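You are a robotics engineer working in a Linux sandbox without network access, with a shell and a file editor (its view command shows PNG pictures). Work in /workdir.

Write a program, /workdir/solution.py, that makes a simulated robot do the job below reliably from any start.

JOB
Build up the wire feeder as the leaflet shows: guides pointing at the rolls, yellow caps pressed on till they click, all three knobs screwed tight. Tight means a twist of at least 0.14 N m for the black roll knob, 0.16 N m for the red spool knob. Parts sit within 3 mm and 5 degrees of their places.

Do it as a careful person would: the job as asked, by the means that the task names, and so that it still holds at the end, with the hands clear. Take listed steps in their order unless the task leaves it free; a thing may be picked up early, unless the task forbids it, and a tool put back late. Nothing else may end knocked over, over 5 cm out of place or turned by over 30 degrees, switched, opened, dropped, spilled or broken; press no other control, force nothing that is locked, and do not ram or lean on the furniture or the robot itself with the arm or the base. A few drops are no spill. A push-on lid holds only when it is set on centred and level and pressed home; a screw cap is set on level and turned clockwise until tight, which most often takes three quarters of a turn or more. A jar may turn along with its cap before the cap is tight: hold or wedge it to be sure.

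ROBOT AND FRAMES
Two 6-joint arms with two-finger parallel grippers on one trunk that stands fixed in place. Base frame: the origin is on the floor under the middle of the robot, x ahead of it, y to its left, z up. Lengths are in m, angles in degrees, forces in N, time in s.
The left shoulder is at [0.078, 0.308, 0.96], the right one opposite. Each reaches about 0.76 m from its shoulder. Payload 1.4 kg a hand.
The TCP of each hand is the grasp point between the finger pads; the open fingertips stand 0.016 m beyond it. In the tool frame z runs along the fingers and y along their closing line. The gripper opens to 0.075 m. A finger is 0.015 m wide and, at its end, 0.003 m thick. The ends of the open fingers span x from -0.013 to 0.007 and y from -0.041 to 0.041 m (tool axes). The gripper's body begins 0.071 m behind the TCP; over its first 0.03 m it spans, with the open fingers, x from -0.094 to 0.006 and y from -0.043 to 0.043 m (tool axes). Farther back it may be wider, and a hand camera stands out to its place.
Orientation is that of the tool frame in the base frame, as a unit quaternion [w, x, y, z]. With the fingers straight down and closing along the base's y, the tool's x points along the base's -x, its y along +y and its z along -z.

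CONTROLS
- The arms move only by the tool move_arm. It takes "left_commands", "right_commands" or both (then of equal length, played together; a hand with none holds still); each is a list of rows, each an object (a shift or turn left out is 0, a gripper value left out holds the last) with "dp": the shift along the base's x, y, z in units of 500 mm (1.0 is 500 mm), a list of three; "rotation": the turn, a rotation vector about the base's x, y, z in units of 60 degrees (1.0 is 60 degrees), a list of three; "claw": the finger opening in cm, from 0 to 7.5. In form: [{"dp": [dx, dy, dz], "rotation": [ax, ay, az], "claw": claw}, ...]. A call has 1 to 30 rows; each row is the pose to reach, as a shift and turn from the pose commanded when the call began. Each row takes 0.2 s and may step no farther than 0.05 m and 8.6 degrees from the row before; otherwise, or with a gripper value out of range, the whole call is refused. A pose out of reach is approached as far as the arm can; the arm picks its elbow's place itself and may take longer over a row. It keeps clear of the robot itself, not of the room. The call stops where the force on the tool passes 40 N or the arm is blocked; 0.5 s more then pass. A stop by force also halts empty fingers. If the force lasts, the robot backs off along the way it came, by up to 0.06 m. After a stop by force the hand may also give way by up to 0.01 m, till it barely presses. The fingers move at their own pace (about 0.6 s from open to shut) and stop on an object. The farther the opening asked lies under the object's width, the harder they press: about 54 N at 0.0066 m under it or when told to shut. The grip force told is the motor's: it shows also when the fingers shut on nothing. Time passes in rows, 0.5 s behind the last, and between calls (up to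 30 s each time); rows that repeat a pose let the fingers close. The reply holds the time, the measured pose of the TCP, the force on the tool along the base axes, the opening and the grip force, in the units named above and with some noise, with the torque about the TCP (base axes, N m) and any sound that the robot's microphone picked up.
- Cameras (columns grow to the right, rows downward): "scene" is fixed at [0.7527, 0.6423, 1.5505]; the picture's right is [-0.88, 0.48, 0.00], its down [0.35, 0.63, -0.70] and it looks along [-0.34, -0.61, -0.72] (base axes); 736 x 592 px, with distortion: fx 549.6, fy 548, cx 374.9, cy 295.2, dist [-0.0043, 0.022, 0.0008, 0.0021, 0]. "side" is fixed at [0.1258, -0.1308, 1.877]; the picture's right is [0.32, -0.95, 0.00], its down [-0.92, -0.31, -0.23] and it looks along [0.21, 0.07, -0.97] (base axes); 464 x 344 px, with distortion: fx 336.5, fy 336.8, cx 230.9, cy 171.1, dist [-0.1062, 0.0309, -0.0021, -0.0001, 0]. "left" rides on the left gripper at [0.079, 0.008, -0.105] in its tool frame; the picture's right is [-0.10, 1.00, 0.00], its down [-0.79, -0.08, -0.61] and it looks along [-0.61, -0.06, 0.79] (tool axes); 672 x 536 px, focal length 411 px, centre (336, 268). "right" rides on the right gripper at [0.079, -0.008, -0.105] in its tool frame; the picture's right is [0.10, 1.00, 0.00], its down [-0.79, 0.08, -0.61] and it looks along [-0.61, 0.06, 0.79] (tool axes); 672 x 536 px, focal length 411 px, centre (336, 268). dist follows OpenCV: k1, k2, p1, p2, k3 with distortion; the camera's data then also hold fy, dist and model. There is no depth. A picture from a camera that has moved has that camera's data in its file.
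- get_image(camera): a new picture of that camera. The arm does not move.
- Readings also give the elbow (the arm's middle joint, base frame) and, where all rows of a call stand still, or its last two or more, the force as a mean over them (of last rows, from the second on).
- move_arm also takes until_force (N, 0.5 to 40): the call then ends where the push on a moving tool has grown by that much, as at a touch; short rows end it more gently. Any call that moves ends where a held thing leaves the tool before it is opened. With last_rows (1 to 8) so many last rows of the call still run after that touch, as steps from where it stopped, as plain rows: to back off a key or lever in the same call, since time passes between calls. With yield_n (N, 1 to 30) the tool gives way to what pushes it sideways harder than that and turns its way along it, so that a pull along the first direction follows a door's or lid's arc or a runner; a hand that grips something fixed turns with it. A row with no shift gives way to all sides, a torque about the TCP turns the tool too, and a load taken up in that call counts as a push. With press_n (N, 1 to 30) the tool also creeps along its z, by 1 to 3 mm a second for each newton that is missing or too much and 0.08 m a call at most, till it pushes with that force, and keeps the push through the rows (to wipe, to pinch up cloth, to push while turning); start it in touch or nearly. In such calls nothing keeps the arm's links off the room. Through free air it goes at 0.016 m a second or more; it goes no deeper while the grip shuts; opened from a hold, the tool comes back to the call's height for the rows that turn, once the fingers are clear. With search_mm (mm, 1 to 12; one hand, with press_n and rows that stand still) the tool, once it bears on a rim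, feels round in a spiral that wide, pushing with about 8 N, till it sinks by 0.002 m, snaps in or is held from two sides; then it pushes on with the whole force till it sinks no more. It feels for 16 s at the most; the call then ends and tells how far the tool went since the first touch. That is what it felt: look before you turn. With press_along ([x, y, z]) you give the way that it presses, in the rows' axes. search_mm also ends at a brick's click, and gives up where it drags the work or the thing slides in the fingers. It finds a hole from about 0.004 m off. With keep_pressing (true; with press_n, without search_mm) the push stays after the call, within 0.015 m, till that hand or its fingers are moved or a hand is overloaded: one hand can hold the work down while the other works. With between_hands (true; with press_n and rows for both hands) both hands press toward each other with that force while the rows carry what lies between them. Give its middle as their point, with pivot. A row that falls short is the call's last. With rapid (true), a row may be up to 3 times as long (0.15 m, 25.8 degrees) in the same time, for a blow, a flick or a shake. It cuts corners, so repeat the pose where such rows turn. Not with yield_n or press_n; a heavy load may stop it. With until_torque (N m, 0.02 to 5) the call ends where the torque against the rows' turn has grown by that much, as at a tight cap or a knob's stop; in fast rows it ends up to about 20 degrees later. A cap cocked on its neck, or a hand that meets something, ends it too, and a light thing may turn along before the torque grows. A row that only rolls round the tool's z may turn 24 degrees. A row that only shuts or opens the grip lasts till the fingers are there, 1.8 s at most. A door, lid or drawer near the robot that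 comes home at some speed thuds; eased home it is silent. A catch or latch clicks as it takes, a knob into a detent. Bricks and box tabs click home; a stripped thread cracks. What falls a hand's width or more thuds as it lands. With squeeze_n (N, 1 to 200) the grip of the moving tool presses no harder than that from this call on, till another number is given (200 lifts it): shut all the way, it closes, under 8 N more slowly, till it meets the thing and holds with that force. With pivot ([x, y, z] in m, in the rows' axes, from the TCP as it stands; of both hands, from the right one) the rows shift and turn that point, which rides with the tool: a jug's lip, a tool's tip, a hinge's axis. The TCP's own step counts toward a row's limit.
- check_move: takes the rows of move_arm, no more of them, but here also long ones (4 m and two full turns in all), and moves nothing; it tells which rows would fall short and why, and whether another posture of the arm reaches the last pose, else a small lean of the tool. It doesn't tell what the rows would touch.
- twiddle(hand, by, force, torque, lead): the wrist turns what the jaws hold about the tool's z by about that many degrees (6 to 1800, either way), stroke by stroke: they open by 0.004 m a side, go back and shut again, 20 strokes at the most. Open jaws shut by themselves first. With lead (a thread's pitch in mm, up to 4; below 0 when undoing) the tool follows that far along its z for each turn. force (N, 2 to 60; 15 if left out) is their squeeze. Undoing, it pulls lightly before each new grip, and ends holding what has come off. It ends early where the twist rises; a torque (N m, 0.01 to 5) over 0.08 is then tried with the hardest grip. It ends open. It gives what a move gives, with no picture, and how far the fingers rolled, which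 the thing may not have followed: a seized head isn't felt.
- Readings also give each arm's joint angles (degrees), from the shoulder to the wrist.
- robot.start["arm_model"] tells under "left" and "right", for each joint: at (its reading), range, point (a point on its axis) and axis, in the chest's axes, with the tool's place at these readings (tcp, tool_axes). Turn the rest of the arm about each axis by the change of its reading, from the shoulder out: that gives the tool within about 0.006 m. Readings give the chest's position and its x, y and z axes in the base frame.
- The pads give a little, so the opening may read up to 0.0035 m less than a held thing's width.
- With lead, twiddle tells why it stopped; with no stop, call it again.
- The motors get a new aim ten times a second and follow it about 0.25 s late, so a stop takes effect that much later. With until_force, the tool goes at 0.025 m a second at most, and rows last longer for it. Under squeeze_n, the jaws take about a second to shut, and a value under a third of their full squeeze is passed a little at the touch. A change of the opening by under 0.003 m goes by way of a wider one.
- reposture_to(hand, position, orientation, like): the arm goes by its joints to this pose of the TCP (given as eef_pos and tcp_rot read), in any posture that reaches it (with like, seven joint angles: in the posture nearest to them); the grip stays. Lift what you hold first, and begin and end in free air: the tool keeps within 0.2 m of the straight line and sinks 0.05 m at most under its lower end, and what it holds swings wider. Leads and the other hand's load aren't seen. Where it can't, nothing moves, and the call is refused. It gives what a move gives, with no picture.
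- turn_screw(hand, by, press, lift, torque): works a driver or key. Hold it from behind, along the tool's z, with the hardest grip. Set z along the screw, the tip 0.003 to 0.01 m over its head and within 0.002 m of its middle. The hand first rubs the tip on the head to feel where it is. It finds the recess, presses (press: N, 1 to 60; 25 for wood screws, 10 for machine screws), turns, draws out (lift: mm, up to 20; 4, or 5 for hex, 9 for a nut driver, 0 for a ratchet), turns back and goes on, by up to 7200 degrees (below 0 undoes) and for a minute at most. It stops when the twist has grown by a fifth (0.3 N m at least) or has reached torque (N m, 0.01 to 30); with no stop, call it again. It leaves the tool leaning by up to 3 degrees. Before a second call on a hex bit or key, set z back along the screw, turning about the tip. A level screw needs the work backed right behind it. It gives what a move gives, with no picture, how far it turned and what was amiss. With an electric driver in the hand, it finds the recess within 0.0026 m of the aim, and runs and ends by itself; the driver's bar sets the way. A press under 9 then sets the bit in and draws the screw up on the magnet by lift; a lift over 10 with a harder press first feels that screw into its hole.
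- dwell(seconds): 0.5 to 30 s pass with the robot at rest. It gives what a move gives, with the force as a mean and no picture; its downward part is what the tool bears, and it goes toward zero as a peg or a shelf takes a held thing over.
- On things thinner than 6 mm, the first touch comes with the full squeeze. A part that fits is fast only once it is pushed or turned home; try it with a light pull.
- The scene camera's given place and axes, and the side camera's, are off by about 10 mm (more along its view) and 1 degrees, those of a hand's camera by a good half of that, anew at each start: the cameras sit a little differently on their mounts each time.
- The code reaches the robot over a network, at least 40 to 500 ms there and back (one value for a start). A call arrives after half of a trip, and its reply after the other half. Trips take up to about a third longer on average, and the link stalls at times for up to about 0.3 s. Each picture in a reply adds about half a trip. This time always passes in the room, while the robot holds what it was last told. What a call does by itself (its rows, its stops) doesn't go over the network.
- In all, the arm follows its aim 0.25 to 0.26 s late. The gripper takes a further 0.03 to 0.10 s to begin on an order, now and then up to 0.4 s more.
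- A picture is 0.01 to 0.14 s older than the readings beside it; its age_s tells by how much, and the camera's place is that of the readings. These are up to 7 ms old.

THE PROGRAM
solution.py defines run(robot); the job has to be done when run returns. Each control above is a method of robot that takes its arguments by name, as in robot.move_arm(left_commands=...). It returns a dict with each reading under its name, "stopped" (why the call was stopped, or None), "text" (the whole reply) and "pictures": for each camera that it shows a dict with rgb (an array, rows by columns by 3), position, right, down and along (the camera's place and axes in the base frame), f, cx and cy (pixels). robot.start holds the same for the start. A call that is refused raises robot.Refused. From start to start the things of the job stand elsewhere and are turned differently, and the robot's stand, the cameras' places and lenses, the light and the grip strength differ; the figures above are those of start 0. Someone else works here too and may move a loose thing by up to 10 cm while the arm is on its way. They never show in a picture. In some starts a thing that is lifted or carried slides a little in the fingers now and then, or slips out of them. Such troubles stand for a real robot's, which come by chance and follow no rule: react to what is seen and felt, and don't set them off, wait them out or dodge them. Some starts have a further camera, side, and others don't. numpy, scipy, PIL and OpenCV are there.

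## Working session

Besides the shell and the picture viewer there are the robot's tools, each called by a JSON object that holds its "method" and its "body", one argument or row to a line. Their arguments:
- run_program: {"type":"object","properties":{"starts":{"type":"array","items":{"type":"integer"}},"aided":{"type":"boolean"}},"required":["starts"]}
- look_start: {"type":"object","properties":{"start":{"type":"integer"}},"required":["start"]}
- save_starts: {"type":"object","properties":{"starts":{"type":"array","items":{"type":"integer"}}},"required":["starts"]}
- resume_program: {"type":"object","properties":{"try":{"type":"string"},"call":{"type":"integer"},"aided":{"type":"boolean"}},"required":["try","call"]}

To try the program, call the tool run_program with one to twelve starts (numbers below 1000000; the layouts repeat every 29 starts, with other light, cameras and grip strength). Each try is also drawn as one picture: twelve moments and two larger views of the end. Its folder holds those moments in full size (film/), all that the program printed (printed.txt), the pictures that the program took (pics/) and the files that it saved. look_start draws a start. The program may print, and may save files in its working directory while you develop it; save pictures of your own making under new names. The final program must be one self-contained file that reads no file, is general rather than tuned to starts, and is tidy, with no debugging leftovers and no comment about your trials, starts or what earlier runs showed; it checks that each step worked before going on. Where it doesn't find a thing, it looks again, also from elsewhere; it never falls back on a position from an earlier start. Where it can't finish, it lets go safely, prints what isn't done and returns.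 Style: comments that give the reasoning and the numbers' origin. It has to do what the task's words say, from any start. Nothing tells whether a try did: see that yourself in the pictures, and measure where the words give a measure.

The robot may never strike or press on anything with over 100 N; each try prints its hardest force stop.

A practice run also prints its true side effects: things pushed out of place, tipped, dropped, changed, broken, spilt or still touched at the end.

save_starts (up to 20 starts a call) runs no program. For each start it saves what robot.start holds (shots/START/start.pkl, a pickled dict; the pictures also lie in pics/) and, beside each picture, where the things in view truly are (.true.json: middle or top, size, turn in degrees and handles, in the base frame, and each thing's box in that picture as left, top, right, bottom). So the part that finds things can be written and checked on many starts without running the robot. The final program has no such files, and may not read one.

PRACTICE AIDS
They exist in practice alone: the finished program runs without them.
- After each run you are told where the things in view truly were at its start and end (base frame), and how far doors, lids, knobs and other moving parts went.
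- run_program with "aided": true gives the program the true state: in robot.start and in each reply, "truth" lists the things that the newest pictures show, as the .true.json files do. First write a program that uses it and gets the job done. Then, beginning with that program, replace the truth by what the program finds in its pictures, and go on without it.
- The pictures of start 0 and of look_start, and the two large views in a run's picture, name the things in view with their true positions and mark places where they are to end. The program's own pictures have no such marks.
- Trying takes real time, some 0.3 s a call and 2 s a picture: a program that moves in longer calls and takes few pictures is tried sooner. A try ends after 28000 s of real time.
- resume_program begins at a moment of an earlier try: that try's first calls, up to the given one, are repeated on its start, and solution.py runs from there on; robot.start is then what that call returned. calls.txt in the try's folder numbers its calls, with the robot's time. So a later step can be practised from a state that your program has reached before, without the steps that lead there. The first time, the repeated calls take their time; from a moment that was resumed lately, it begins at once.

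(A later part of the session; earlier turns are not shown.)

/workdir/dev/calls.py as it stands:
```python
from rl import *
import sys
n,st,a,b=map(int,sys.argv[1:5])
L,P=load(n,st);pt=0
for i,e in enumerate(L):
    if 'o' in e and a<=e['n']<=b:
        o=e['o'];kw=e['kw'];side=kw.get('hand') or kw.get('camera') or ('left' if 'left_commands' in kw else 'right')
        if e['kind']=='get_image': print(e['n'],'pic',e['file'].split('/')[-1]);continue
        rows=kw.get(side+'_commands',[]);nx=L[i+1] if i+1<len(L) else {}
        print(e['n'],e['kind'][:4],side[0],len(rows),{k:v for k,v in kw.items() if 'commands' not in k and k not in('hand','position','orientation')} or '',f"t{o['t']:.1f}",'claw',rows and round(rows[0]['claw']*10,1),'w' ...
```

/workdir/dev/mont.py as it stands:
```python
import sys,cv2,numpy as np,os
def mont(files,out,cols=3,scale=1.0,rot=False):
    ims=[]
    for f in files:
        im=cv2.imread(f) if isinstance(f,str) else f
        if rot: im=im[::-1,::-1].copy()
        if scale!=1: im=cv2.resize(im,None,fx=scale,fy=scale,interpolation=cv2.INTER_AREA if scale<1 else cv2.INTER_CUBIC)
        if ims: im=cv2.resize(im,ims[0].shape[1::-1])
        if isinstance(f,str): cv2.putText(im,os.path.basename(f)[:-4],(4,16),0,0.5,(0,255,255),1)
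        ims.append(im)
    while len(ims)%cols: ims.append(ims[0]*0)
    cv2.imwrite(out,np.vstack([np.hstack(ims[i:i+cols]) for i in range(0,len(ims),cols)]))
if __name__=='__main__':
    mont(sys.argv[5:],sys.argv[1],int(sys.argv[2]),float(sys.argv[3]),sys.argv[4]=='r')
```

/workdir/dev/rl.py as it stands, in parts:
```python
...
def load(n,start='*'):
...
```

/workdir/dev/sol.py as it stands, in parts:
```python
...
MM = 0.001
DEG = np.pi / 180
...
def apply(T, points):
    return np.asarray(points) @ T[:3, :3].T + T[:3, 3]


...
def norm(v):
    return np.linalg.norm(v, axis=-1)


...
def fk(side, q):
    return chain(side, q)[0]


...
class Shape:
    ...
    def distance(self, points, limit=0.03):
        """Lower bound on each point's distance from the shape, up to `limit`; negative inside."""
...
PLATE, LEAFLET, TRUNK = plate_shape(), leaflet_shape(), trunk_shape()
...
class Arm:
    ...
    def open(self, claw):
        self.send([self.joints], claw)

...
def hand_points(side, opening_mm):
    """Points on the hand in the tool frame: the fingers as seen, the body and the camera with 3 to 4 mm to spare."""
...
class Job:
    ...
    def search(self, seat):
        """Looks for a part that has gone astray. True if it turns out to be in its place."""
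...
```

```bash
cd /workdir/dev; python calls.py 21 20 1368 1382 q | sed -e "s/{'like[^}]*}//" | cut -c1-230; python calls.py 21 10 563 569 q | sed -e "s/{'like[^}]*}//" | cut -c1-230; python calls.py 21 10 597 612 q | sed -e "s/{'like[^}]*}//" | cut -c1-230
```

```text
1368 move l 1  t2497.5 claw 48.0 w 48.3 g 0.0 F [1.8, 0.1, -0.3] tz -0.07 tool [569.3 114.5 854.3] lead [-0.1 -0.4  0.7 -0.8  1.   1. ] q [-13.  58. -41. -32. -38. -65.] 
1369 move l 20  t2502.1 claw 48.0 w 48.3 g 0.1 F [-4.7, 4.1, 0.0] tz -0.03 tool [572.8 105.  855.2] lead [-0.7  2.  -2.1  3.3  1.4  3.1] q [-28.  57. -39. -36.  35.  64.] 
1370 repo l 0  t2502.9 claw [] w 48.3 g 0.1 F [-6.7, 5.5, -0.4] tz -0.1 
1371 move l 1 {'squeeze_n': 30} t2504.2 claw 0.0 w 32.7 g 28.9 F [3.5, -2.2, 1.3] tz 0.02 tool [566.1 106.7 854.3] lead [ 0.  -0.   0.1 -0.4 -0.2 -0. ] q [-28.  57. -39. -34.  35.  66.] 
1372 move l 8 {'until_torque': 0.22} t2505.6 claw 0.0 w 32.4 g 28.8 F [-4.4, 3.5, -2.5] tz -0.1 stopped in row 4 (left hand): the torque grew by the amount asked; the
1373 repo l 0  t2506.6 claw [] w 32.4 g 28.1 F [2.4, -2.2, 0.0] tz 0.06 tool [565.7 106.9 854.1] lead [-0.  -0.1  0.3 -0.4 -0.1 -0.2] q [-27.  53. -31. -43.  33.  58.] 
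1374 move l 1  t2507.4 claw 48.0 w 48.6 g 0.1 F [0.5, 0.0, -1.3] tz 0.03 tool [565.8 106.8 854.1] lead [-0.   0.  -0.1  0.1  0.1  0.1] q [-27.  53. -31. -43.  33.  58.] 
1375 move l 4  t2508.9 claw 48.0 w 48.3 g 0.0 F [-4.8, 4.0, 1.8] tz -0.09 tool [578.3 100.9 867.9] lead [-0.4  2.3 -0.4  2.7  0.3  1.5] q [-28.  57. -41. -36.  36.  65.] 
1376 repo l 0  t2509.7 claw [] w 48.3 g 0.1 F [-5.4, 4.5, 2.3] tz -0.12 
1377 move l 8  t2511.9 claw 48.0 w 48.3 g 0.1 F [-2.0, 2.2, 4.3] tz -0.04 tool [578.7 101.  868.4] lead [-0.2  2.2  1.5  2.7 -1.6  0.4] q [-28.  57. -40. -36.  37.  66.] 
1378 move l 8  t2514.1 claw 48.0 w 48.3 g 0.0 F [-1.2, 1.3, 5.0] tz -0.01 tool [578.8 101.6 868.2] lead [ 0.3  2.2  1.5  2.7 -1.7  0.3] q [-28.  57. -40. -36.  37.  66.] 
1379 move l 8  t2516.4 claw 48.0 w 48.3 g 0.0 F [-2.1, 0.9, 5.5] tz -0.03 tool [578.8 101.7 868.2] lead [ 0.2  2.2  1.4  2.7 -1.7  0.3] q [-28.  57. -40. -36.  37.  66.] 
1380 move l 1 {'squeeze_n': 200} t2517.8 claw 0.0 w 0.0 g 39.7 F [-5.6, 3.7, -0.7] tz 0.01 tool [575.2 107.8 870.6] lead [-0.1  0.   0.4 -1.8 -0.8  0.1] q [-28.  57. -41. -34.  38.  66.] 
1381 move l 1  t2518.6 claw 0.0 w 0.0 g 40.0 F [-2.8, 2.0, -0.3] tz -0.02 tool [575.5 108.4 870.2] lead [-0.1 -0.   0.  -0.   0.2 -0. ] q [-28.  57. -41. -34.  38.  66.] 
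1382 move l 1  t2519.4 claw 17.0 w 17.1 g 0.1 F [-3.2, 1.1, -0.8] tz 0.02 tool [575.4 108.  870.5] lead [ 0.1  0.  -0.  -0.  -0.1  0. ] q [-28.  57. -41. -34.  38.  66.] 
563 repo l 0  t1149.5 claw [] w 38.7 g 0.0 F [2.2, -0.1, -0.9] tz -0.05 
564 move l 1 {'squeeze_n': 30} t1150.5 claw 0.0 w 24.8 g 27.3 F [-0.9, 0.0, -0.4] tz 0.05 tool [418.1 316.5 824.8] lead [-0.   0.  -0.   0.7 -0.  -0.1] q [  5.  29.  13. -38.  10.  94.] 
565 move l 8 {'until_torque': 0.22} t1152.8 claw 0.0 w 24.8 g 26.9 F [-4.2, -0.9, 0.5] tz 0.29 tool [416.  316.5 824.8] lead [-0.4  1.  -1.  -1.4 -0.5 -4. ] q [  5.  29.  13. -45.   7.  48.] 
566 move l 9 {'until_torque': 0.22} t1155.3 claw 0.0 w 24.5 g 25.2 F [0.9, 0.2, 4.4] tz 0.2 tool [425.3 318.6 825.3] lead [-0.3  1.2  0.7  1.3 -1.  -3.9] q [  3.  29.  13. -51.   0.   1.] 
567 move l 9 {'until_torque': 0.22} t1158.0 claw 0.0 w 0.0 g 0.0 F [0.9, -1.6, 4.2] tz -0.09 stopped in row 9 (left hand): the held thing left the tool; the comman
568 repo l 0  t1159.0 claw [] w 0.0 g 46.4 F [0.5, -0.4, -0.2] tz 0.08 tool [431.5 305.7 828.8] lead [ 0.1 -0.1  0.   0.2 -0.2 -1.2] q [  1.  29.  12. -49.  -9. -42.] 
569 move l 1  t1159.9 claw 0.0 w 0.0 g 46.4 F [0.3, 0.6, -0.6] tz -0.04 tool [431.3 306.  828.7] lead [-0.   0.  -0.  -0.   0.1  0.3] q [  1.  29.  12. -49.  -9. -42.] 
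597 repo l 0  t1215.3 claw [] w 41.8 g 0.1 F [-0.4, -0.4, -1.4] tz 0.0 
598 move l 30  t1220.3 claw 42.0 w 41.8 g 0.1 F [0.7, 0.9, 1.5] tz 0.02 
599 repo l 0  t1221.3 claw [] w 41.8 g 0.0 F [-0.6, -0.5, 0.0] tz -0.03 tool [121.1 491.4 938.8] lead [ 0.  -0.  -0.  -0.   0.   0.6] q [71. 17. 13. -3. -0.  5.] 
600 repo l 0  t1222.2 claw [] w 41.8 g 0.1 F [-0.5, -0.8, -0.2] tz -0.01 
601 move l 12  t1225.1 claw 42.0 w 41.8 g 0.0 F [1.3, 0.8, 2.7] tz 0.05 
602 repo l 0  t1226.0 claw [] w 41.8 g 0.0 F [-0.1, 0.1, -0.8] tz 0.0 tool [ 98.9 468.1 805.3] lead [ 0.1 -0.   0.  -0.1 -0.1 -0.1] q [ 75.  38.  25. -25.  -1.  -1.] 
603 repo l 0  t1233.4 claw [] w 41.8 g 0.0 F [-1.2, -0.7, 0.7] tz 0.03 
604 move l 12  t1234.4 claw 42.0 w 41.8 g 0.0 F [-0.1, 0.5, 0.8] tz -0.06 
605 repo l 0  t1235.3 claw [] w 41.8 g 0.1 F [0.5, 0.3, 0.6] tz -0.02 tool [ 98.8 468.1 805.3] lead [ 0.   0.   0.  -0.  -0.1 -0. ] q [ 75.  38.  25. -25.  -1.  -1.] 
606 repo l 0  t1236.2 claw [] w 41.8 g 0.1 F [0.0, -0.6, 0.6] tz -0.02 
607 move l 12  t1237.1 claw 42.0 w 41.8 g 0.0 F [-0.3, 0.9, 1.3] tz -0.02 
608 repo l 0  t1238.0 claw [] w 41.8 g 0.1 F [0.3, 0.2, 0.5] tz -0.01 tool [ 98.8 468.2 805.3] lead [ 0.   0.   0.  -0.  -0.1 -0. ] q [ 75.  38.  25. -25.  -1.  -1.] 
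609 repo l 0  t1245.3 claw [] w 41.8 g 0.0 F [0.8, 0.2, 0.0] tz -0.03 
610 move l 12  t1246.8 claw 42.0 w 41.8 g 0.1 F [0.6, 3.1, -1.4] tz 0.06 
```

```bash
cd /workdir/dev; cat > tq.py <<'E'
from rl import *
import re,sys
free=[];last=[]
for d in sorted(sum((glob.glob(f'/workdir/runs/{int(n):03d}_start*') for n in sys.argv[1:]),[])):
    L=pickle.load(open(d+'/log.pkl','rb'));ev=[]
    for l in open(d+'/out.txt'):
        if m:=re.match(r'\d+s c(\d+) p\d+ turned z(\d+) y(\S+)',l): ev.append((int(m[1]),int(m[2]),int(m[3])))
        if (m:=re.match(r'\d+s c(\d+) p\d+ done (.*) knob \(.*\], (\S+),',l)) and ev:
            yf=float(m[3]);k=len(ev)-1
            while k>0 and abs(ev[k-1][2]-yf)<2: k-=1
            c0=ev[k-1][0];seq=[]
            for i,e in enumerate(L):
                if e['kind']=='move_arm' and 'until_torque' in e['kw'] and ev[0][0]-5<e['n']<=ev[-1][0]:
                    side='left' if 'left_commands' in e['kw'] else 'right';st=e['o']['stopped'];nx=L[i+1]
                    r=(e['o'][side+'_torque'][2],round(float((nx['cmd']-nx['q'])[5]/DEG),1) if not st else 'S'+re.search(r'row (\d+)',st)[1],round(float(norm(e['o'][side+'_wrist_force']))))
                    if e['n']>c0: seq.append(r)
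                    elif not st: free.append(r)
            print(d[-11:],m[2][:5],*[f'{a:.2f}/{b}' for a,b,c in seq]);ev=[]
free=np.array(free);print(len(free),np.percentile(free,[0,1,5,50,95,99,100],axis=0).T)
E
python tq.py 19 21
```

```text
019_start10 black 0.12/-2.8 0.08/-2.7 0.27/-3.9 0.37/-4.4
019_start11 black 0.23/-3.1 0.40/-5.0
019_start11 black 0.06/-2.6 0.06/-2.5 0.28/-3.8 0.42/-4.9
019_start11 red s 0.06/-2.5 0.09/-2.5 0.36/-3.9
019_start13 black 0.31/-3.9
019_start13 black 0.08/-2.0 0.38/-4.5
019_start13 red s 0.28/-4.8 -0.03/S9 -0.21/S4
019_start15 black 0.08/-1.3 0.06/-2.6 0.38/-4.3
019_start15 black 0.02/-2.6 0.09/-2.6 0.60/-4.4
019_start15 red s 0.10/-1.9 0.05/-2.6 0.37/-4.2
019_start17 black 0.05/-1.4 0.07/-2.6 0.29/-2.5 0.49/-4.9
019_start17 black 0.08/-2.0 0.28/-3.5 0.52/-5.2
019_start17 red s 0.08/-2.8 0.33/-4.3
/019_start2 black 0.18/-3.2 0.58/-3.7
/019_start2 black 0.11/-2.7 0.27/-1.9 0.45/-4.6
/019_start2 red s 0.07/-2.6 0.70/-4.5
019_start20 black -0.34/S8
019_start20 black 0.19/-3.0 0.26/-3.9 0.24/-2.1 0.01/S2 -0.25/S5
019_start22 black 0.06/-2.7 0.08/-2.6 0.27/-4.0 0.23/-3.5 0.46/-4.1
019_start22 black 0.08/-1.7 0.07/-2.8 0.28/-2.9 0.45/-4.1
019_start22 red s 0.12/-2.6 0.09/-2.4 0.65/-5.5
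019_start23 black 0.11/-2.5 0.12/-2.8 0.52/-3.5
019_start23 black 0.05/-1.9 0.28/-4.1 0.57/-4.0
019_start27 black 0.31/-4.2
/019_start4 black 0.15/-1.8 0.25/-3.9 0.41/-5.1
/019_start4 black -0.23/S6
/019_start4 red s 0.08/-2.9 0.60/-5.1
/019_start7 black 0.59/-4.2
/019_start7 black 0.06/-2.5 0.29/-3.5 0.45/-4.9
/019_start7 red s 0.48/-4.2
021_start10 black 0.29/-4.0 0.20/-3.9 -0.09/S9 0.59/-4.9
021_start10 black 0.06/-2.7 0.08/-2.6 0.35/-4.2
021_start10 red s 0.07/-2.7 0.53/-4.9
021_start13 black 0.09/-2.8 0.54/-3.7
021_start13 black 0.17/-3.2 0.33/-2.7
021_start13 red s 0.11/-2.8 0.73/-5.6
/021_start2 black 0.29/-2.6 0.44/-4.6
/021_start2 black 0.10/-2.8 0.23/-3.5 0.36/-4.5
/021_start2 red s -0.36/S8
021_start20 black 0.41/-3.1
021_start20 black 0.07/-2.7 0.06/-2.6 0.44/-3.6
021_start20 red s 0.68/-4.2
021_start23 black 0.07/-2.5 0.09/-2.8 0.54/-3.9
021_start23 black 0.06/-2.7 0.51/-3.7
021_start23 red s 0.21/S4
021_start27 black 0.20/-2.4 0.31/-4.2
021_start27 black 0.05/-2.3 0.08/-2.7 0.08/-1.8 0.31/-4.1
021_start27 red s -0.24/S8
021_start28 black -0.29/S5
021_start28 black 0.23/-3.5 0.59/-4.7
021_start28 red s 0.51/-4.4
/021_start4 black 0.07/-2.8 0.48/-4.8
/021_start4 black -0.29/S8
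/021_start4 red s -0.25/S7
/021_start8 black 0.12/-2.6 0.07/-2.5 0.34/-3.6
2339 [[ 0.01  0.03  0.04  0.08  0.12  0.14  0.33]
 [-3.5  -3.3  -3.1  -2.6  -1.6  -1.3  -0.9 ]
 [ 1.    2.    3.    7.    9.   11.   12.  ]]
```

```bash
cd /workdir/dev; python - <<'E'
from rl import *
import re
L,P=load(21,10)
for e in L:
    if 'o' in e and 'out of reach' in e['o'].get('text',''):
        m=re.search(r'(\w+) hand out of reach.*?\((.*)',e['o']['text']);print(e['n'],m[1],m[2][:120],e['o'][m[1]+'_eef_pos'])
        q=np.delete(e['o']['left_joint angles'],2)-(0,0,90,90,90,0);q=q*DEG*(-1,1,1,1,1,1);T=fk('left',q);hp=hand_points('left',42);p=apply(T,hp);d=TRUNK.distance(p);i=d.argmin();print(d[i]/MM,hp[i]/MM,p[i]/MM)
E
sed -n '/move black roll knob left 6.65/,+12p' ../runs/021_start10/out.txt | cut -c1-150; grep -B12 -A6 "does not come up" ../runs/021_start27/out.txt | cut -c1-150; grep -h -E "DROP|on plate|FAILED| move " ../runs/021_start{3,5}/out.txt | cut -c1-200 | uniq -f3 -c | head -50
```

```text
127 right row 15: the arm would meet the robot's body; short by 0.008 m and 0.0 degrees) [0.2107, 0.3246, 0.8911]
30.0 [  6.5 -21.   16.4] [ 182.13  442.45 1032.81]
598 left row 19: joint 4 at its end (1 is at the shoulder); short by 0.011 m and 2.0 degrees) [0.1274, 0.4804, 0.9467]
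30.0 [  6.5 -21.   16.4] [144.11 462.33 934.38]
601 left row 11: the arm would meet the robot's body; short by 0.005 m and 0.0 degrees) [0.1061, 0.4583, 0.8145]
6.907454312698846 [  6.5 -24.5  13.4] [126.1  438.91 808.56]
604 left row 1: the arm would meet the robot's body; short by 0.004 m and 1.0 degrees) [0.1062, 0.4583, 0.8145]
6.51724980626539 [  6.5 -24.5  13.4] [126.36 438.52 808.88]
607 left row 1: the arm would meet the robot's body; short by 0.004 m and 1.0 degrees) [0.1063, 0.4582, 0.8145]
6.51724980626539 [  6.5 -24.5  13.4] [126.36 438.52 808.88]
610 left row 4: the arm would meet the robot's body; short by 0.002 m and 5.0 degrees) [0.1048, 0.4542, 0.8117]
3.9101013339041812 [  6.5  -25.99   4.4 ] [124.8  435.91 812.98]
618 left row 2: the arm would meet the robot's body; short by 0.004 m and 1.0 degrees) [0.1041, 0.4582, 0.7682]
6.948368697960505 [ 88.87  -4.42 -93.37] [ 83.82 438.95 894.19]
1238s c608 p80 move black roll knob left 6.65 A -30 26.00 [96.0 462.1 750.7] [251.1 551.9 736.4]
1247s c610 p80 !! move_arm  None OOR
1247s c611 p80 !! refused reposture_to it found no way there; nothing moved
1247s c612 p80 !! refused reposture_to it found no way there; nothing moved
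1250s c614 p80 !! refused reposture_to it found no way there; nothing moved
1252s c616 p81 close 0 0.66 [-0.9 0.9 -2.3 0.1 -0.1 -0.1]
1252s c616 p81 settle [-0.7 1.3 -0.4 -0.7 -1.2 1.5] True
1256s c617 p81 settle [-4.6 3.5 -1.5 -1.1 -2.1 1.2] False
1257s c618 p81 !! move_arm  None OOR
1258s c619 p81 settle [-0.7 0.6 1.3 -0.8 -1.6 0.0] False
1259s c620 p81 shut 24.80 26.00 [-0.9 0.5 1.2 -0.8 -1.6 0.2]
1281s c631 p82 close 0 0.73 [-1.0 -1.8 1.4 -0.1 -0.0 -0.4]
1281s c631 p82 move black roll knob left 0.40 H 5 26.00 [250.1 550.2 748.5] [468.2 268.1 798.4]
2008s c921 p107 align 0.89 410 [0.0 0.0 0.0]
2008s c921 p107 on seat green middle guide 0.67 232 [-0.2 -0.2 0.2 0.6 -0.1 -0.2]
2008s c921 p107 align 0.89 410 [0.0 0.0 0.0]
2008s c921 p107 on seat brass outlet guide 0.68 249 [-0.0 0.0 0.1 -1.1 0.2 0.9]
2008s c921 p107 move blue wire spool left 5.92 A 60 61.20 [746.9 267.4 760.0] [583.2 212.3 738.4]
2041s c930 p108 tracked 0.09
2048s c934 p109 close 1 0.89 [2.6 -2.4 4.1 -0.1 -0.7 -0.6]
2057s c938 p109 settle [1.8 0.0 -3.2 -0.9 0.5 -1.0] True
2059s c939 p109 settle [-0.9 -0.1 1.6 -0.6 -1.5 0.8] True
2062s c940 p109 settle [-1.8 1.5 -0.8 -0.4 -0.2 0.2] False
2063s c941 p109 shut 60.90 61.20 [-2.3 1.7 0.2 -0.1 -0.1 0.1]
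2066s c942 p109 !! move_arm stopped in row 9 (left hand): the arm was blocked; the commanded pose is now the measured one None 
blue wire spool: the part does not come up
2092s c949 p109 !! move_arm stopped in row 8 (left hand): the held thing left the tool; the commanded pose is now the measured one None 
2099s c954 p110 tracked 0.41
2106s c958 p111 tracked 0.11
2106s c958 p111 move blue wire spool left 3.00 H 30 61.20 [618.3 295.4 761.2] [571.1 8.4 783.4]
2113s c962 p112 close 0 0.69 [0.4 -0.1 1.3 -0.1 -0.2 -0.3]
2113s c962 p112 settle [0.3 2.0 -0.1 -0.3 0.3 -0.4] True
      1 230s c127 p28 move green middle guide left 3.33 A 15 14.00 [416.8 226.2 752.8] [321.8 -47.6 738.1]
      1 279s c148 p30 move green middle guide right 0.35 H 5 14.00 [323.4 -47.2 752.6] [438.1 -155.0 780.2]
      1 DROP green middle guide ([0.401, -0.122, 0.798], 0)
     28 471s c255 p51 on plate []
      1 FAILED green middle guide
      1 1664s c860 p186 move grey drive gear left 1.49 H 25 22.00 [487.8 336.7 749.5] [422.6 -118.9 780.2]
      1 1686s c867 p187 move grey drive gear left 1.48 H 25 22.00 [494.1 423.1 750.3] [422.6 -118.9 780.2]
      1 DROP grey drive gear ([0.471, -0.043, 0.792], 0)
      1 1877s c971 p208 on plate [(np.float64(0.66), array([471., -43., 790.]), 0), (np.float64(0.66), array([471., -43., 790.]), 0)]
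      1 1877s c971 p208 move grey drive gear right 0.84 H 15 22.00 [471.0 -43.2 790.4] [422.6 -118.9 780.2]
      1 2084s c1081 p231 on plate [(np.float64(0.64), array([438., -53., 793.]), 180)]
      1 2084s c1081 p231 move grey drive gear right 2.12 H 30 22.00 [543.6 -574.4 749.2] [422.6 -118.9 780.2]
      1 2228s c1148 p243 move grey drive gear right 0.45 H 0 22.00 [462.1 -345.4 747.9] [422.6 -118.9 780.2]
      1 2352s c1206 p252 move grey drive gear right 0.50 H 10 22.00 [361.1 -320.4 746.5] [422.6 -118.9 780.2]
      1 2471s c1261 p260 move grey drive gear right 0.67 H 0 22.00 [363.2 -321.1 746.9] [422.6 -118.9 780.2]
      1 2595s c1318 p268 move grey drive gear right 0.63 H 0 22.00 [354.4 -320.8 747.0] [422.6 -118.9 780.2]
      1 2654s c1345 p272 move red pressure arm right 1.73 H 0 20.00 [509.9 -390.8 750.9] [471.6 -119.1 780.2]
      1 DROP red pressure arm ([0.41, -0.239, 0.806], 73)
      4 2837s c1449 p293 on plate []
      1 2918s c1470 p296 move red pressure arm right 4.15 H 30 20.00 [579.3 -18.7 749.3] [471.6 -119.1 780.2]
      1 3003s c1510 p302 move yellow pivot cap right 1.04 H 10 16.00 [391.6 -511.9 748.3] [471.7 -99.1 805.7]
      1 DROP yellow pivot cap ([0.393, 0.346, 0.748], 0)
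      4 3177s c1610 p323 on plate []
      1 3225s c1631 p326 move yellow pivot cap left 2.46 H 30 16.00 [393.5 348.1 749.4] [471.7 -99.1 805.7]
      1 242s c125 p28 move grey drive gear right 0.49 H 10 22.00 [360.4 -189.6 748.2] [472.6 -70.8 780.3]
      1 DROP grey drive gear ([0.443, 0.012, 0.792], 0)
      1 436s c224 p49 on plate []
      1 445s c228 p50 on plate [(np.float64(0.65), array([443.,   9., 791.]), 1)]
      1 445s c228 p50 move grey drive gear right 0.73 H 10 22.00 [443.4 9.4 791.1] [472.6 -70.8 780.3]
      1 502s c255 p55 move steel feed roll right 1.30 H 10 30.00 [415.2 -361.9 743.0] [472.6 -70.8 788.3]
      1 DROP steel feed roll ([0.437, -0.023, 0.788], 0)
      1 697s c355 p76 on plate []
      1 704s c359 p77 on plate [(np.float64(0.58), array([442., 121., 786.]), 0)]
      1 704s c359 p77 move steel feed roll left 2.30 H 25 30.00 [441.8 120.8 786.3] [472.6 -70.8 788.3]
      1 742s c375 p80 move steel feed roll left 2.25 H 25 30.00 [430.2 163.4 745.4] [472.6 -70.8 788.3]
      1 791s c398 p84 move brass outlet guide right 0.88 H 5 14.00 [548.4 -287.8 753.8] [488.1 -184.8 780.3]
      1 DROP brass outlet guide ([0.522, -0.198, 0.798], 0)
      8 997s c505 p105 on plate []
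      1 1306s c635 p135 move brass outlet guide right 5.06 A -55 14.00 [623.5 -161.9 757.4] [434.4 -283.4 740.6]
      1 1365s c661 p140 move brass outlet guide right 1.90 N  0.00 [633.9 -163.1 753.7] [592.6 -198.8 753.6]
      4 1552s c759 p162 on plate []
      1 1656s c794 p170 move brass outlet guide right 2.43 N  0.00 [623.6 -164.1 756.4] [590.0 -169.8 756.4]
      4 1843s c889 p191 on plate []
      1 FAILED brass outlet guide
      1 1890s c901 p194 move white inlet guide left 2.53 H 30 14.00 [337.9 209.3 755.3] [488.2 -28.8 780.3]
      1 DROP white inlet guide ([0.471, 0.255, 0.756], 123)
      1 1984s c940 p200 move white inlet guide left -0.41 N  0.00 [471.6 253.4 751.6] [392.0 302.8 751.6]
      1 2034s c961 p205 move white inlet guide left -1.12 N  0.00 [472.1 254.7 754.5] [386.5 249.6 754.5]
      1 2058s c970 p207 move white inlet guide left 17.23 A -125 14.00 [470.0 254.8 757.9] [367.4 190.5 757.3]
      1 2079s c976 p208 move white inlet guide left 7.33 A -45 14.00 [473.9 255.8 757.3] [349.7 199.1 739.4]
```

```bash
cd /workdir; ls v | head -50; cd dev; python calls.py 21 27 940 952 q | sed -e "s/{'like[^}]*}//" | cut -c1-230
```

```text
a.jpg
a.png
b.jpg
p.png
sc0.jpg
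sc1.jpg
sc2.jpg
940 move l 10  t2061.6 claw 75.0 w 74.8 g 0.1 F [-10.2, -1.3, 1.7] tz 0.08 tool [751.3 290.5 792.5] lead [ 0.2  1.8 -1.3  1.  -0.9  0. ] q [  4.  72. -38. -94. -23. -16.] 
941 move l 1 {'squeeze_n': 200} t2063.1 claw 0.0 w 60.9 g 60.1 F [-1.6, -0.1, -0.7] tz 0.0 tool [752.5 290.3 792.4] lead [-0.  -0.4  1.2 -0.8  0.2 -0. ] q [  3.  72. -39. -93. -23. -16.] 
942 move l 9  t2066.2 claw 0.0 w 60.9 g 59.4 F [2.1, -0.1, -1.0] tz 0.0 stopped in row 9 (left hand): the arm was blocked; the commanded pose 
943 repo l 0  t2067.2 claw [] w 60.9 g 59.4 F [-1.9, 0.1, -1.7] tz 0.02 tool [744.4 288.9 794. ] lead [-0.  -0.9 -0.7 -2.2 -0.4 -0. ] q [  3.  71. -40. -89. -23. -16.] 
944 move l 9  t2069.8 claw 0.0 w 60.9 g 59.6 F [5.2, -1.2, -5.6] tz -0.01 tool [746.  289.5 798.7] lead [ 0.3 -3.9 -0.5 -3.7 -1.  -0. ] q [  4.  71. -39. -90. -23. -16.] 
945 move l 9  t2072.4 claw 0.0 w 60.9 g 60.1 F [0.7, -0.8, -5.2] tz 0.0 tool [744.3 289.5 813.4] lead [ 0.1 -3.7 -2.2 -1.1 -0.7 -0.1] q [  4.  69. -39. -88. -23. -16.] 
946 repo l 0  t2083.2 claw [] w 60.9 g 59.8 F [1.3, -0.3, -5.2] tz -0.01 
947 move l 24  t2088.9 claw 0.0 w 60.9 g 59.9 F [-0.8, 0.7, -0.8] tz -0.07 tool [572.6 328.7 797. ] lead [-0.3  0.4 -0.2 -4.2  0.4  1.1] q [   2.   37.   32. -130.    1.   -0.] 
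948 repo l 0  t2089.8 claw [] w 60.9 g 60.0 F [-0.7, 0.9, -0.2] tz -0.05 
949 move l 9  t2092.1 claw 0.0 w 0.0 g 46.1 F [0.6, -0.2, -1.2] tz -0.01 stopped in row 8 (left hand): the held thing left the tool; the comman
950 repo l 0  t2093.1 claw [] w 0.0 g 45.6 F [0.3, 0.2, -1.0] tz 0.0 tool [596.5 328.5 809.7] lead [ 0.  -0.8 -0.5 -1.5 -0.1 -0. ] q [   3.   40.   30. -137.    1.   -0.] 
951 move l 1  t2094.1 claw 0.0 w 0.0 g 46.2 F [0.4, -0.6, 0.1] tz 0.02 tool [598.1 329.9 812.5] lead [-0.1  0.1  0.1  0.2  0.1  0. ] q [   3.   40.   30. -137.    1.   -0.] 
952 move l 1  t2095.1 claw 17.0 w 17.0 g 0.0 F [-0.5, 0.1, 0.3] tz 0.01 tool [597.7 329.3 811.5] lead [ 0.1 -0.  -0.  -0.  -0.1 -0. ] q [   3.   40.   30. -137.    1.   -0.] 
```

```bash
cd /workdir/dev; ls ../runs/003_start1/pics ../runs/004_start0/pics | grep png | head -40; python - <<'E'
from rl import *
best=[]
for f in glob.glob('/workdir/runs/00[34]*/pics/*.png'):
    im=cv2.imread(f).astype(float);w=((im.min(2)>150)&(np.ptp(im,axis=2)<40)).mean();best.append((w,f))
best.sort(reverse=True);print(best[:6])
from mont import mont
mont([cv2.imread(f) for w,f in best[:4]],'/workdir/v/p.png',2,1.3)
E
```

```text
000_left.png
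000_right.png
000_scene.png
000_side.png
000_left.png
000_right.png
000_scene.png
000_side.png
002_right.png
004_right.png
007_right.png
009_right.png
011_right.png
013_right.png
016_right.png
018_right.png
020_right.png
023_right.png
025_right.png
027_right.png
030_right.png
032_right.png
035_right.png
[(np.float64(0.380830223880597), '/workdir/runs/004_start0/pics/009_right.png'), (np.float64(0.3455240538379531), '/workdir/runs/004_start0/pics/004_right.png'), (np.float64(0.33955779140014214), '/workdir/runs/004_start0/pics/011_right.png'), (np.float64(0.3342828269367448), '/workdir/runs/004_start0/pics/007_right.png'), (np.float64(0.2882657027363184), '/workdir/runs/004_start0/pics/016_right.png'), (np.float64(0.2756585376687989), '/workdir/runs/004_start0/pics/002_right.png')]
```

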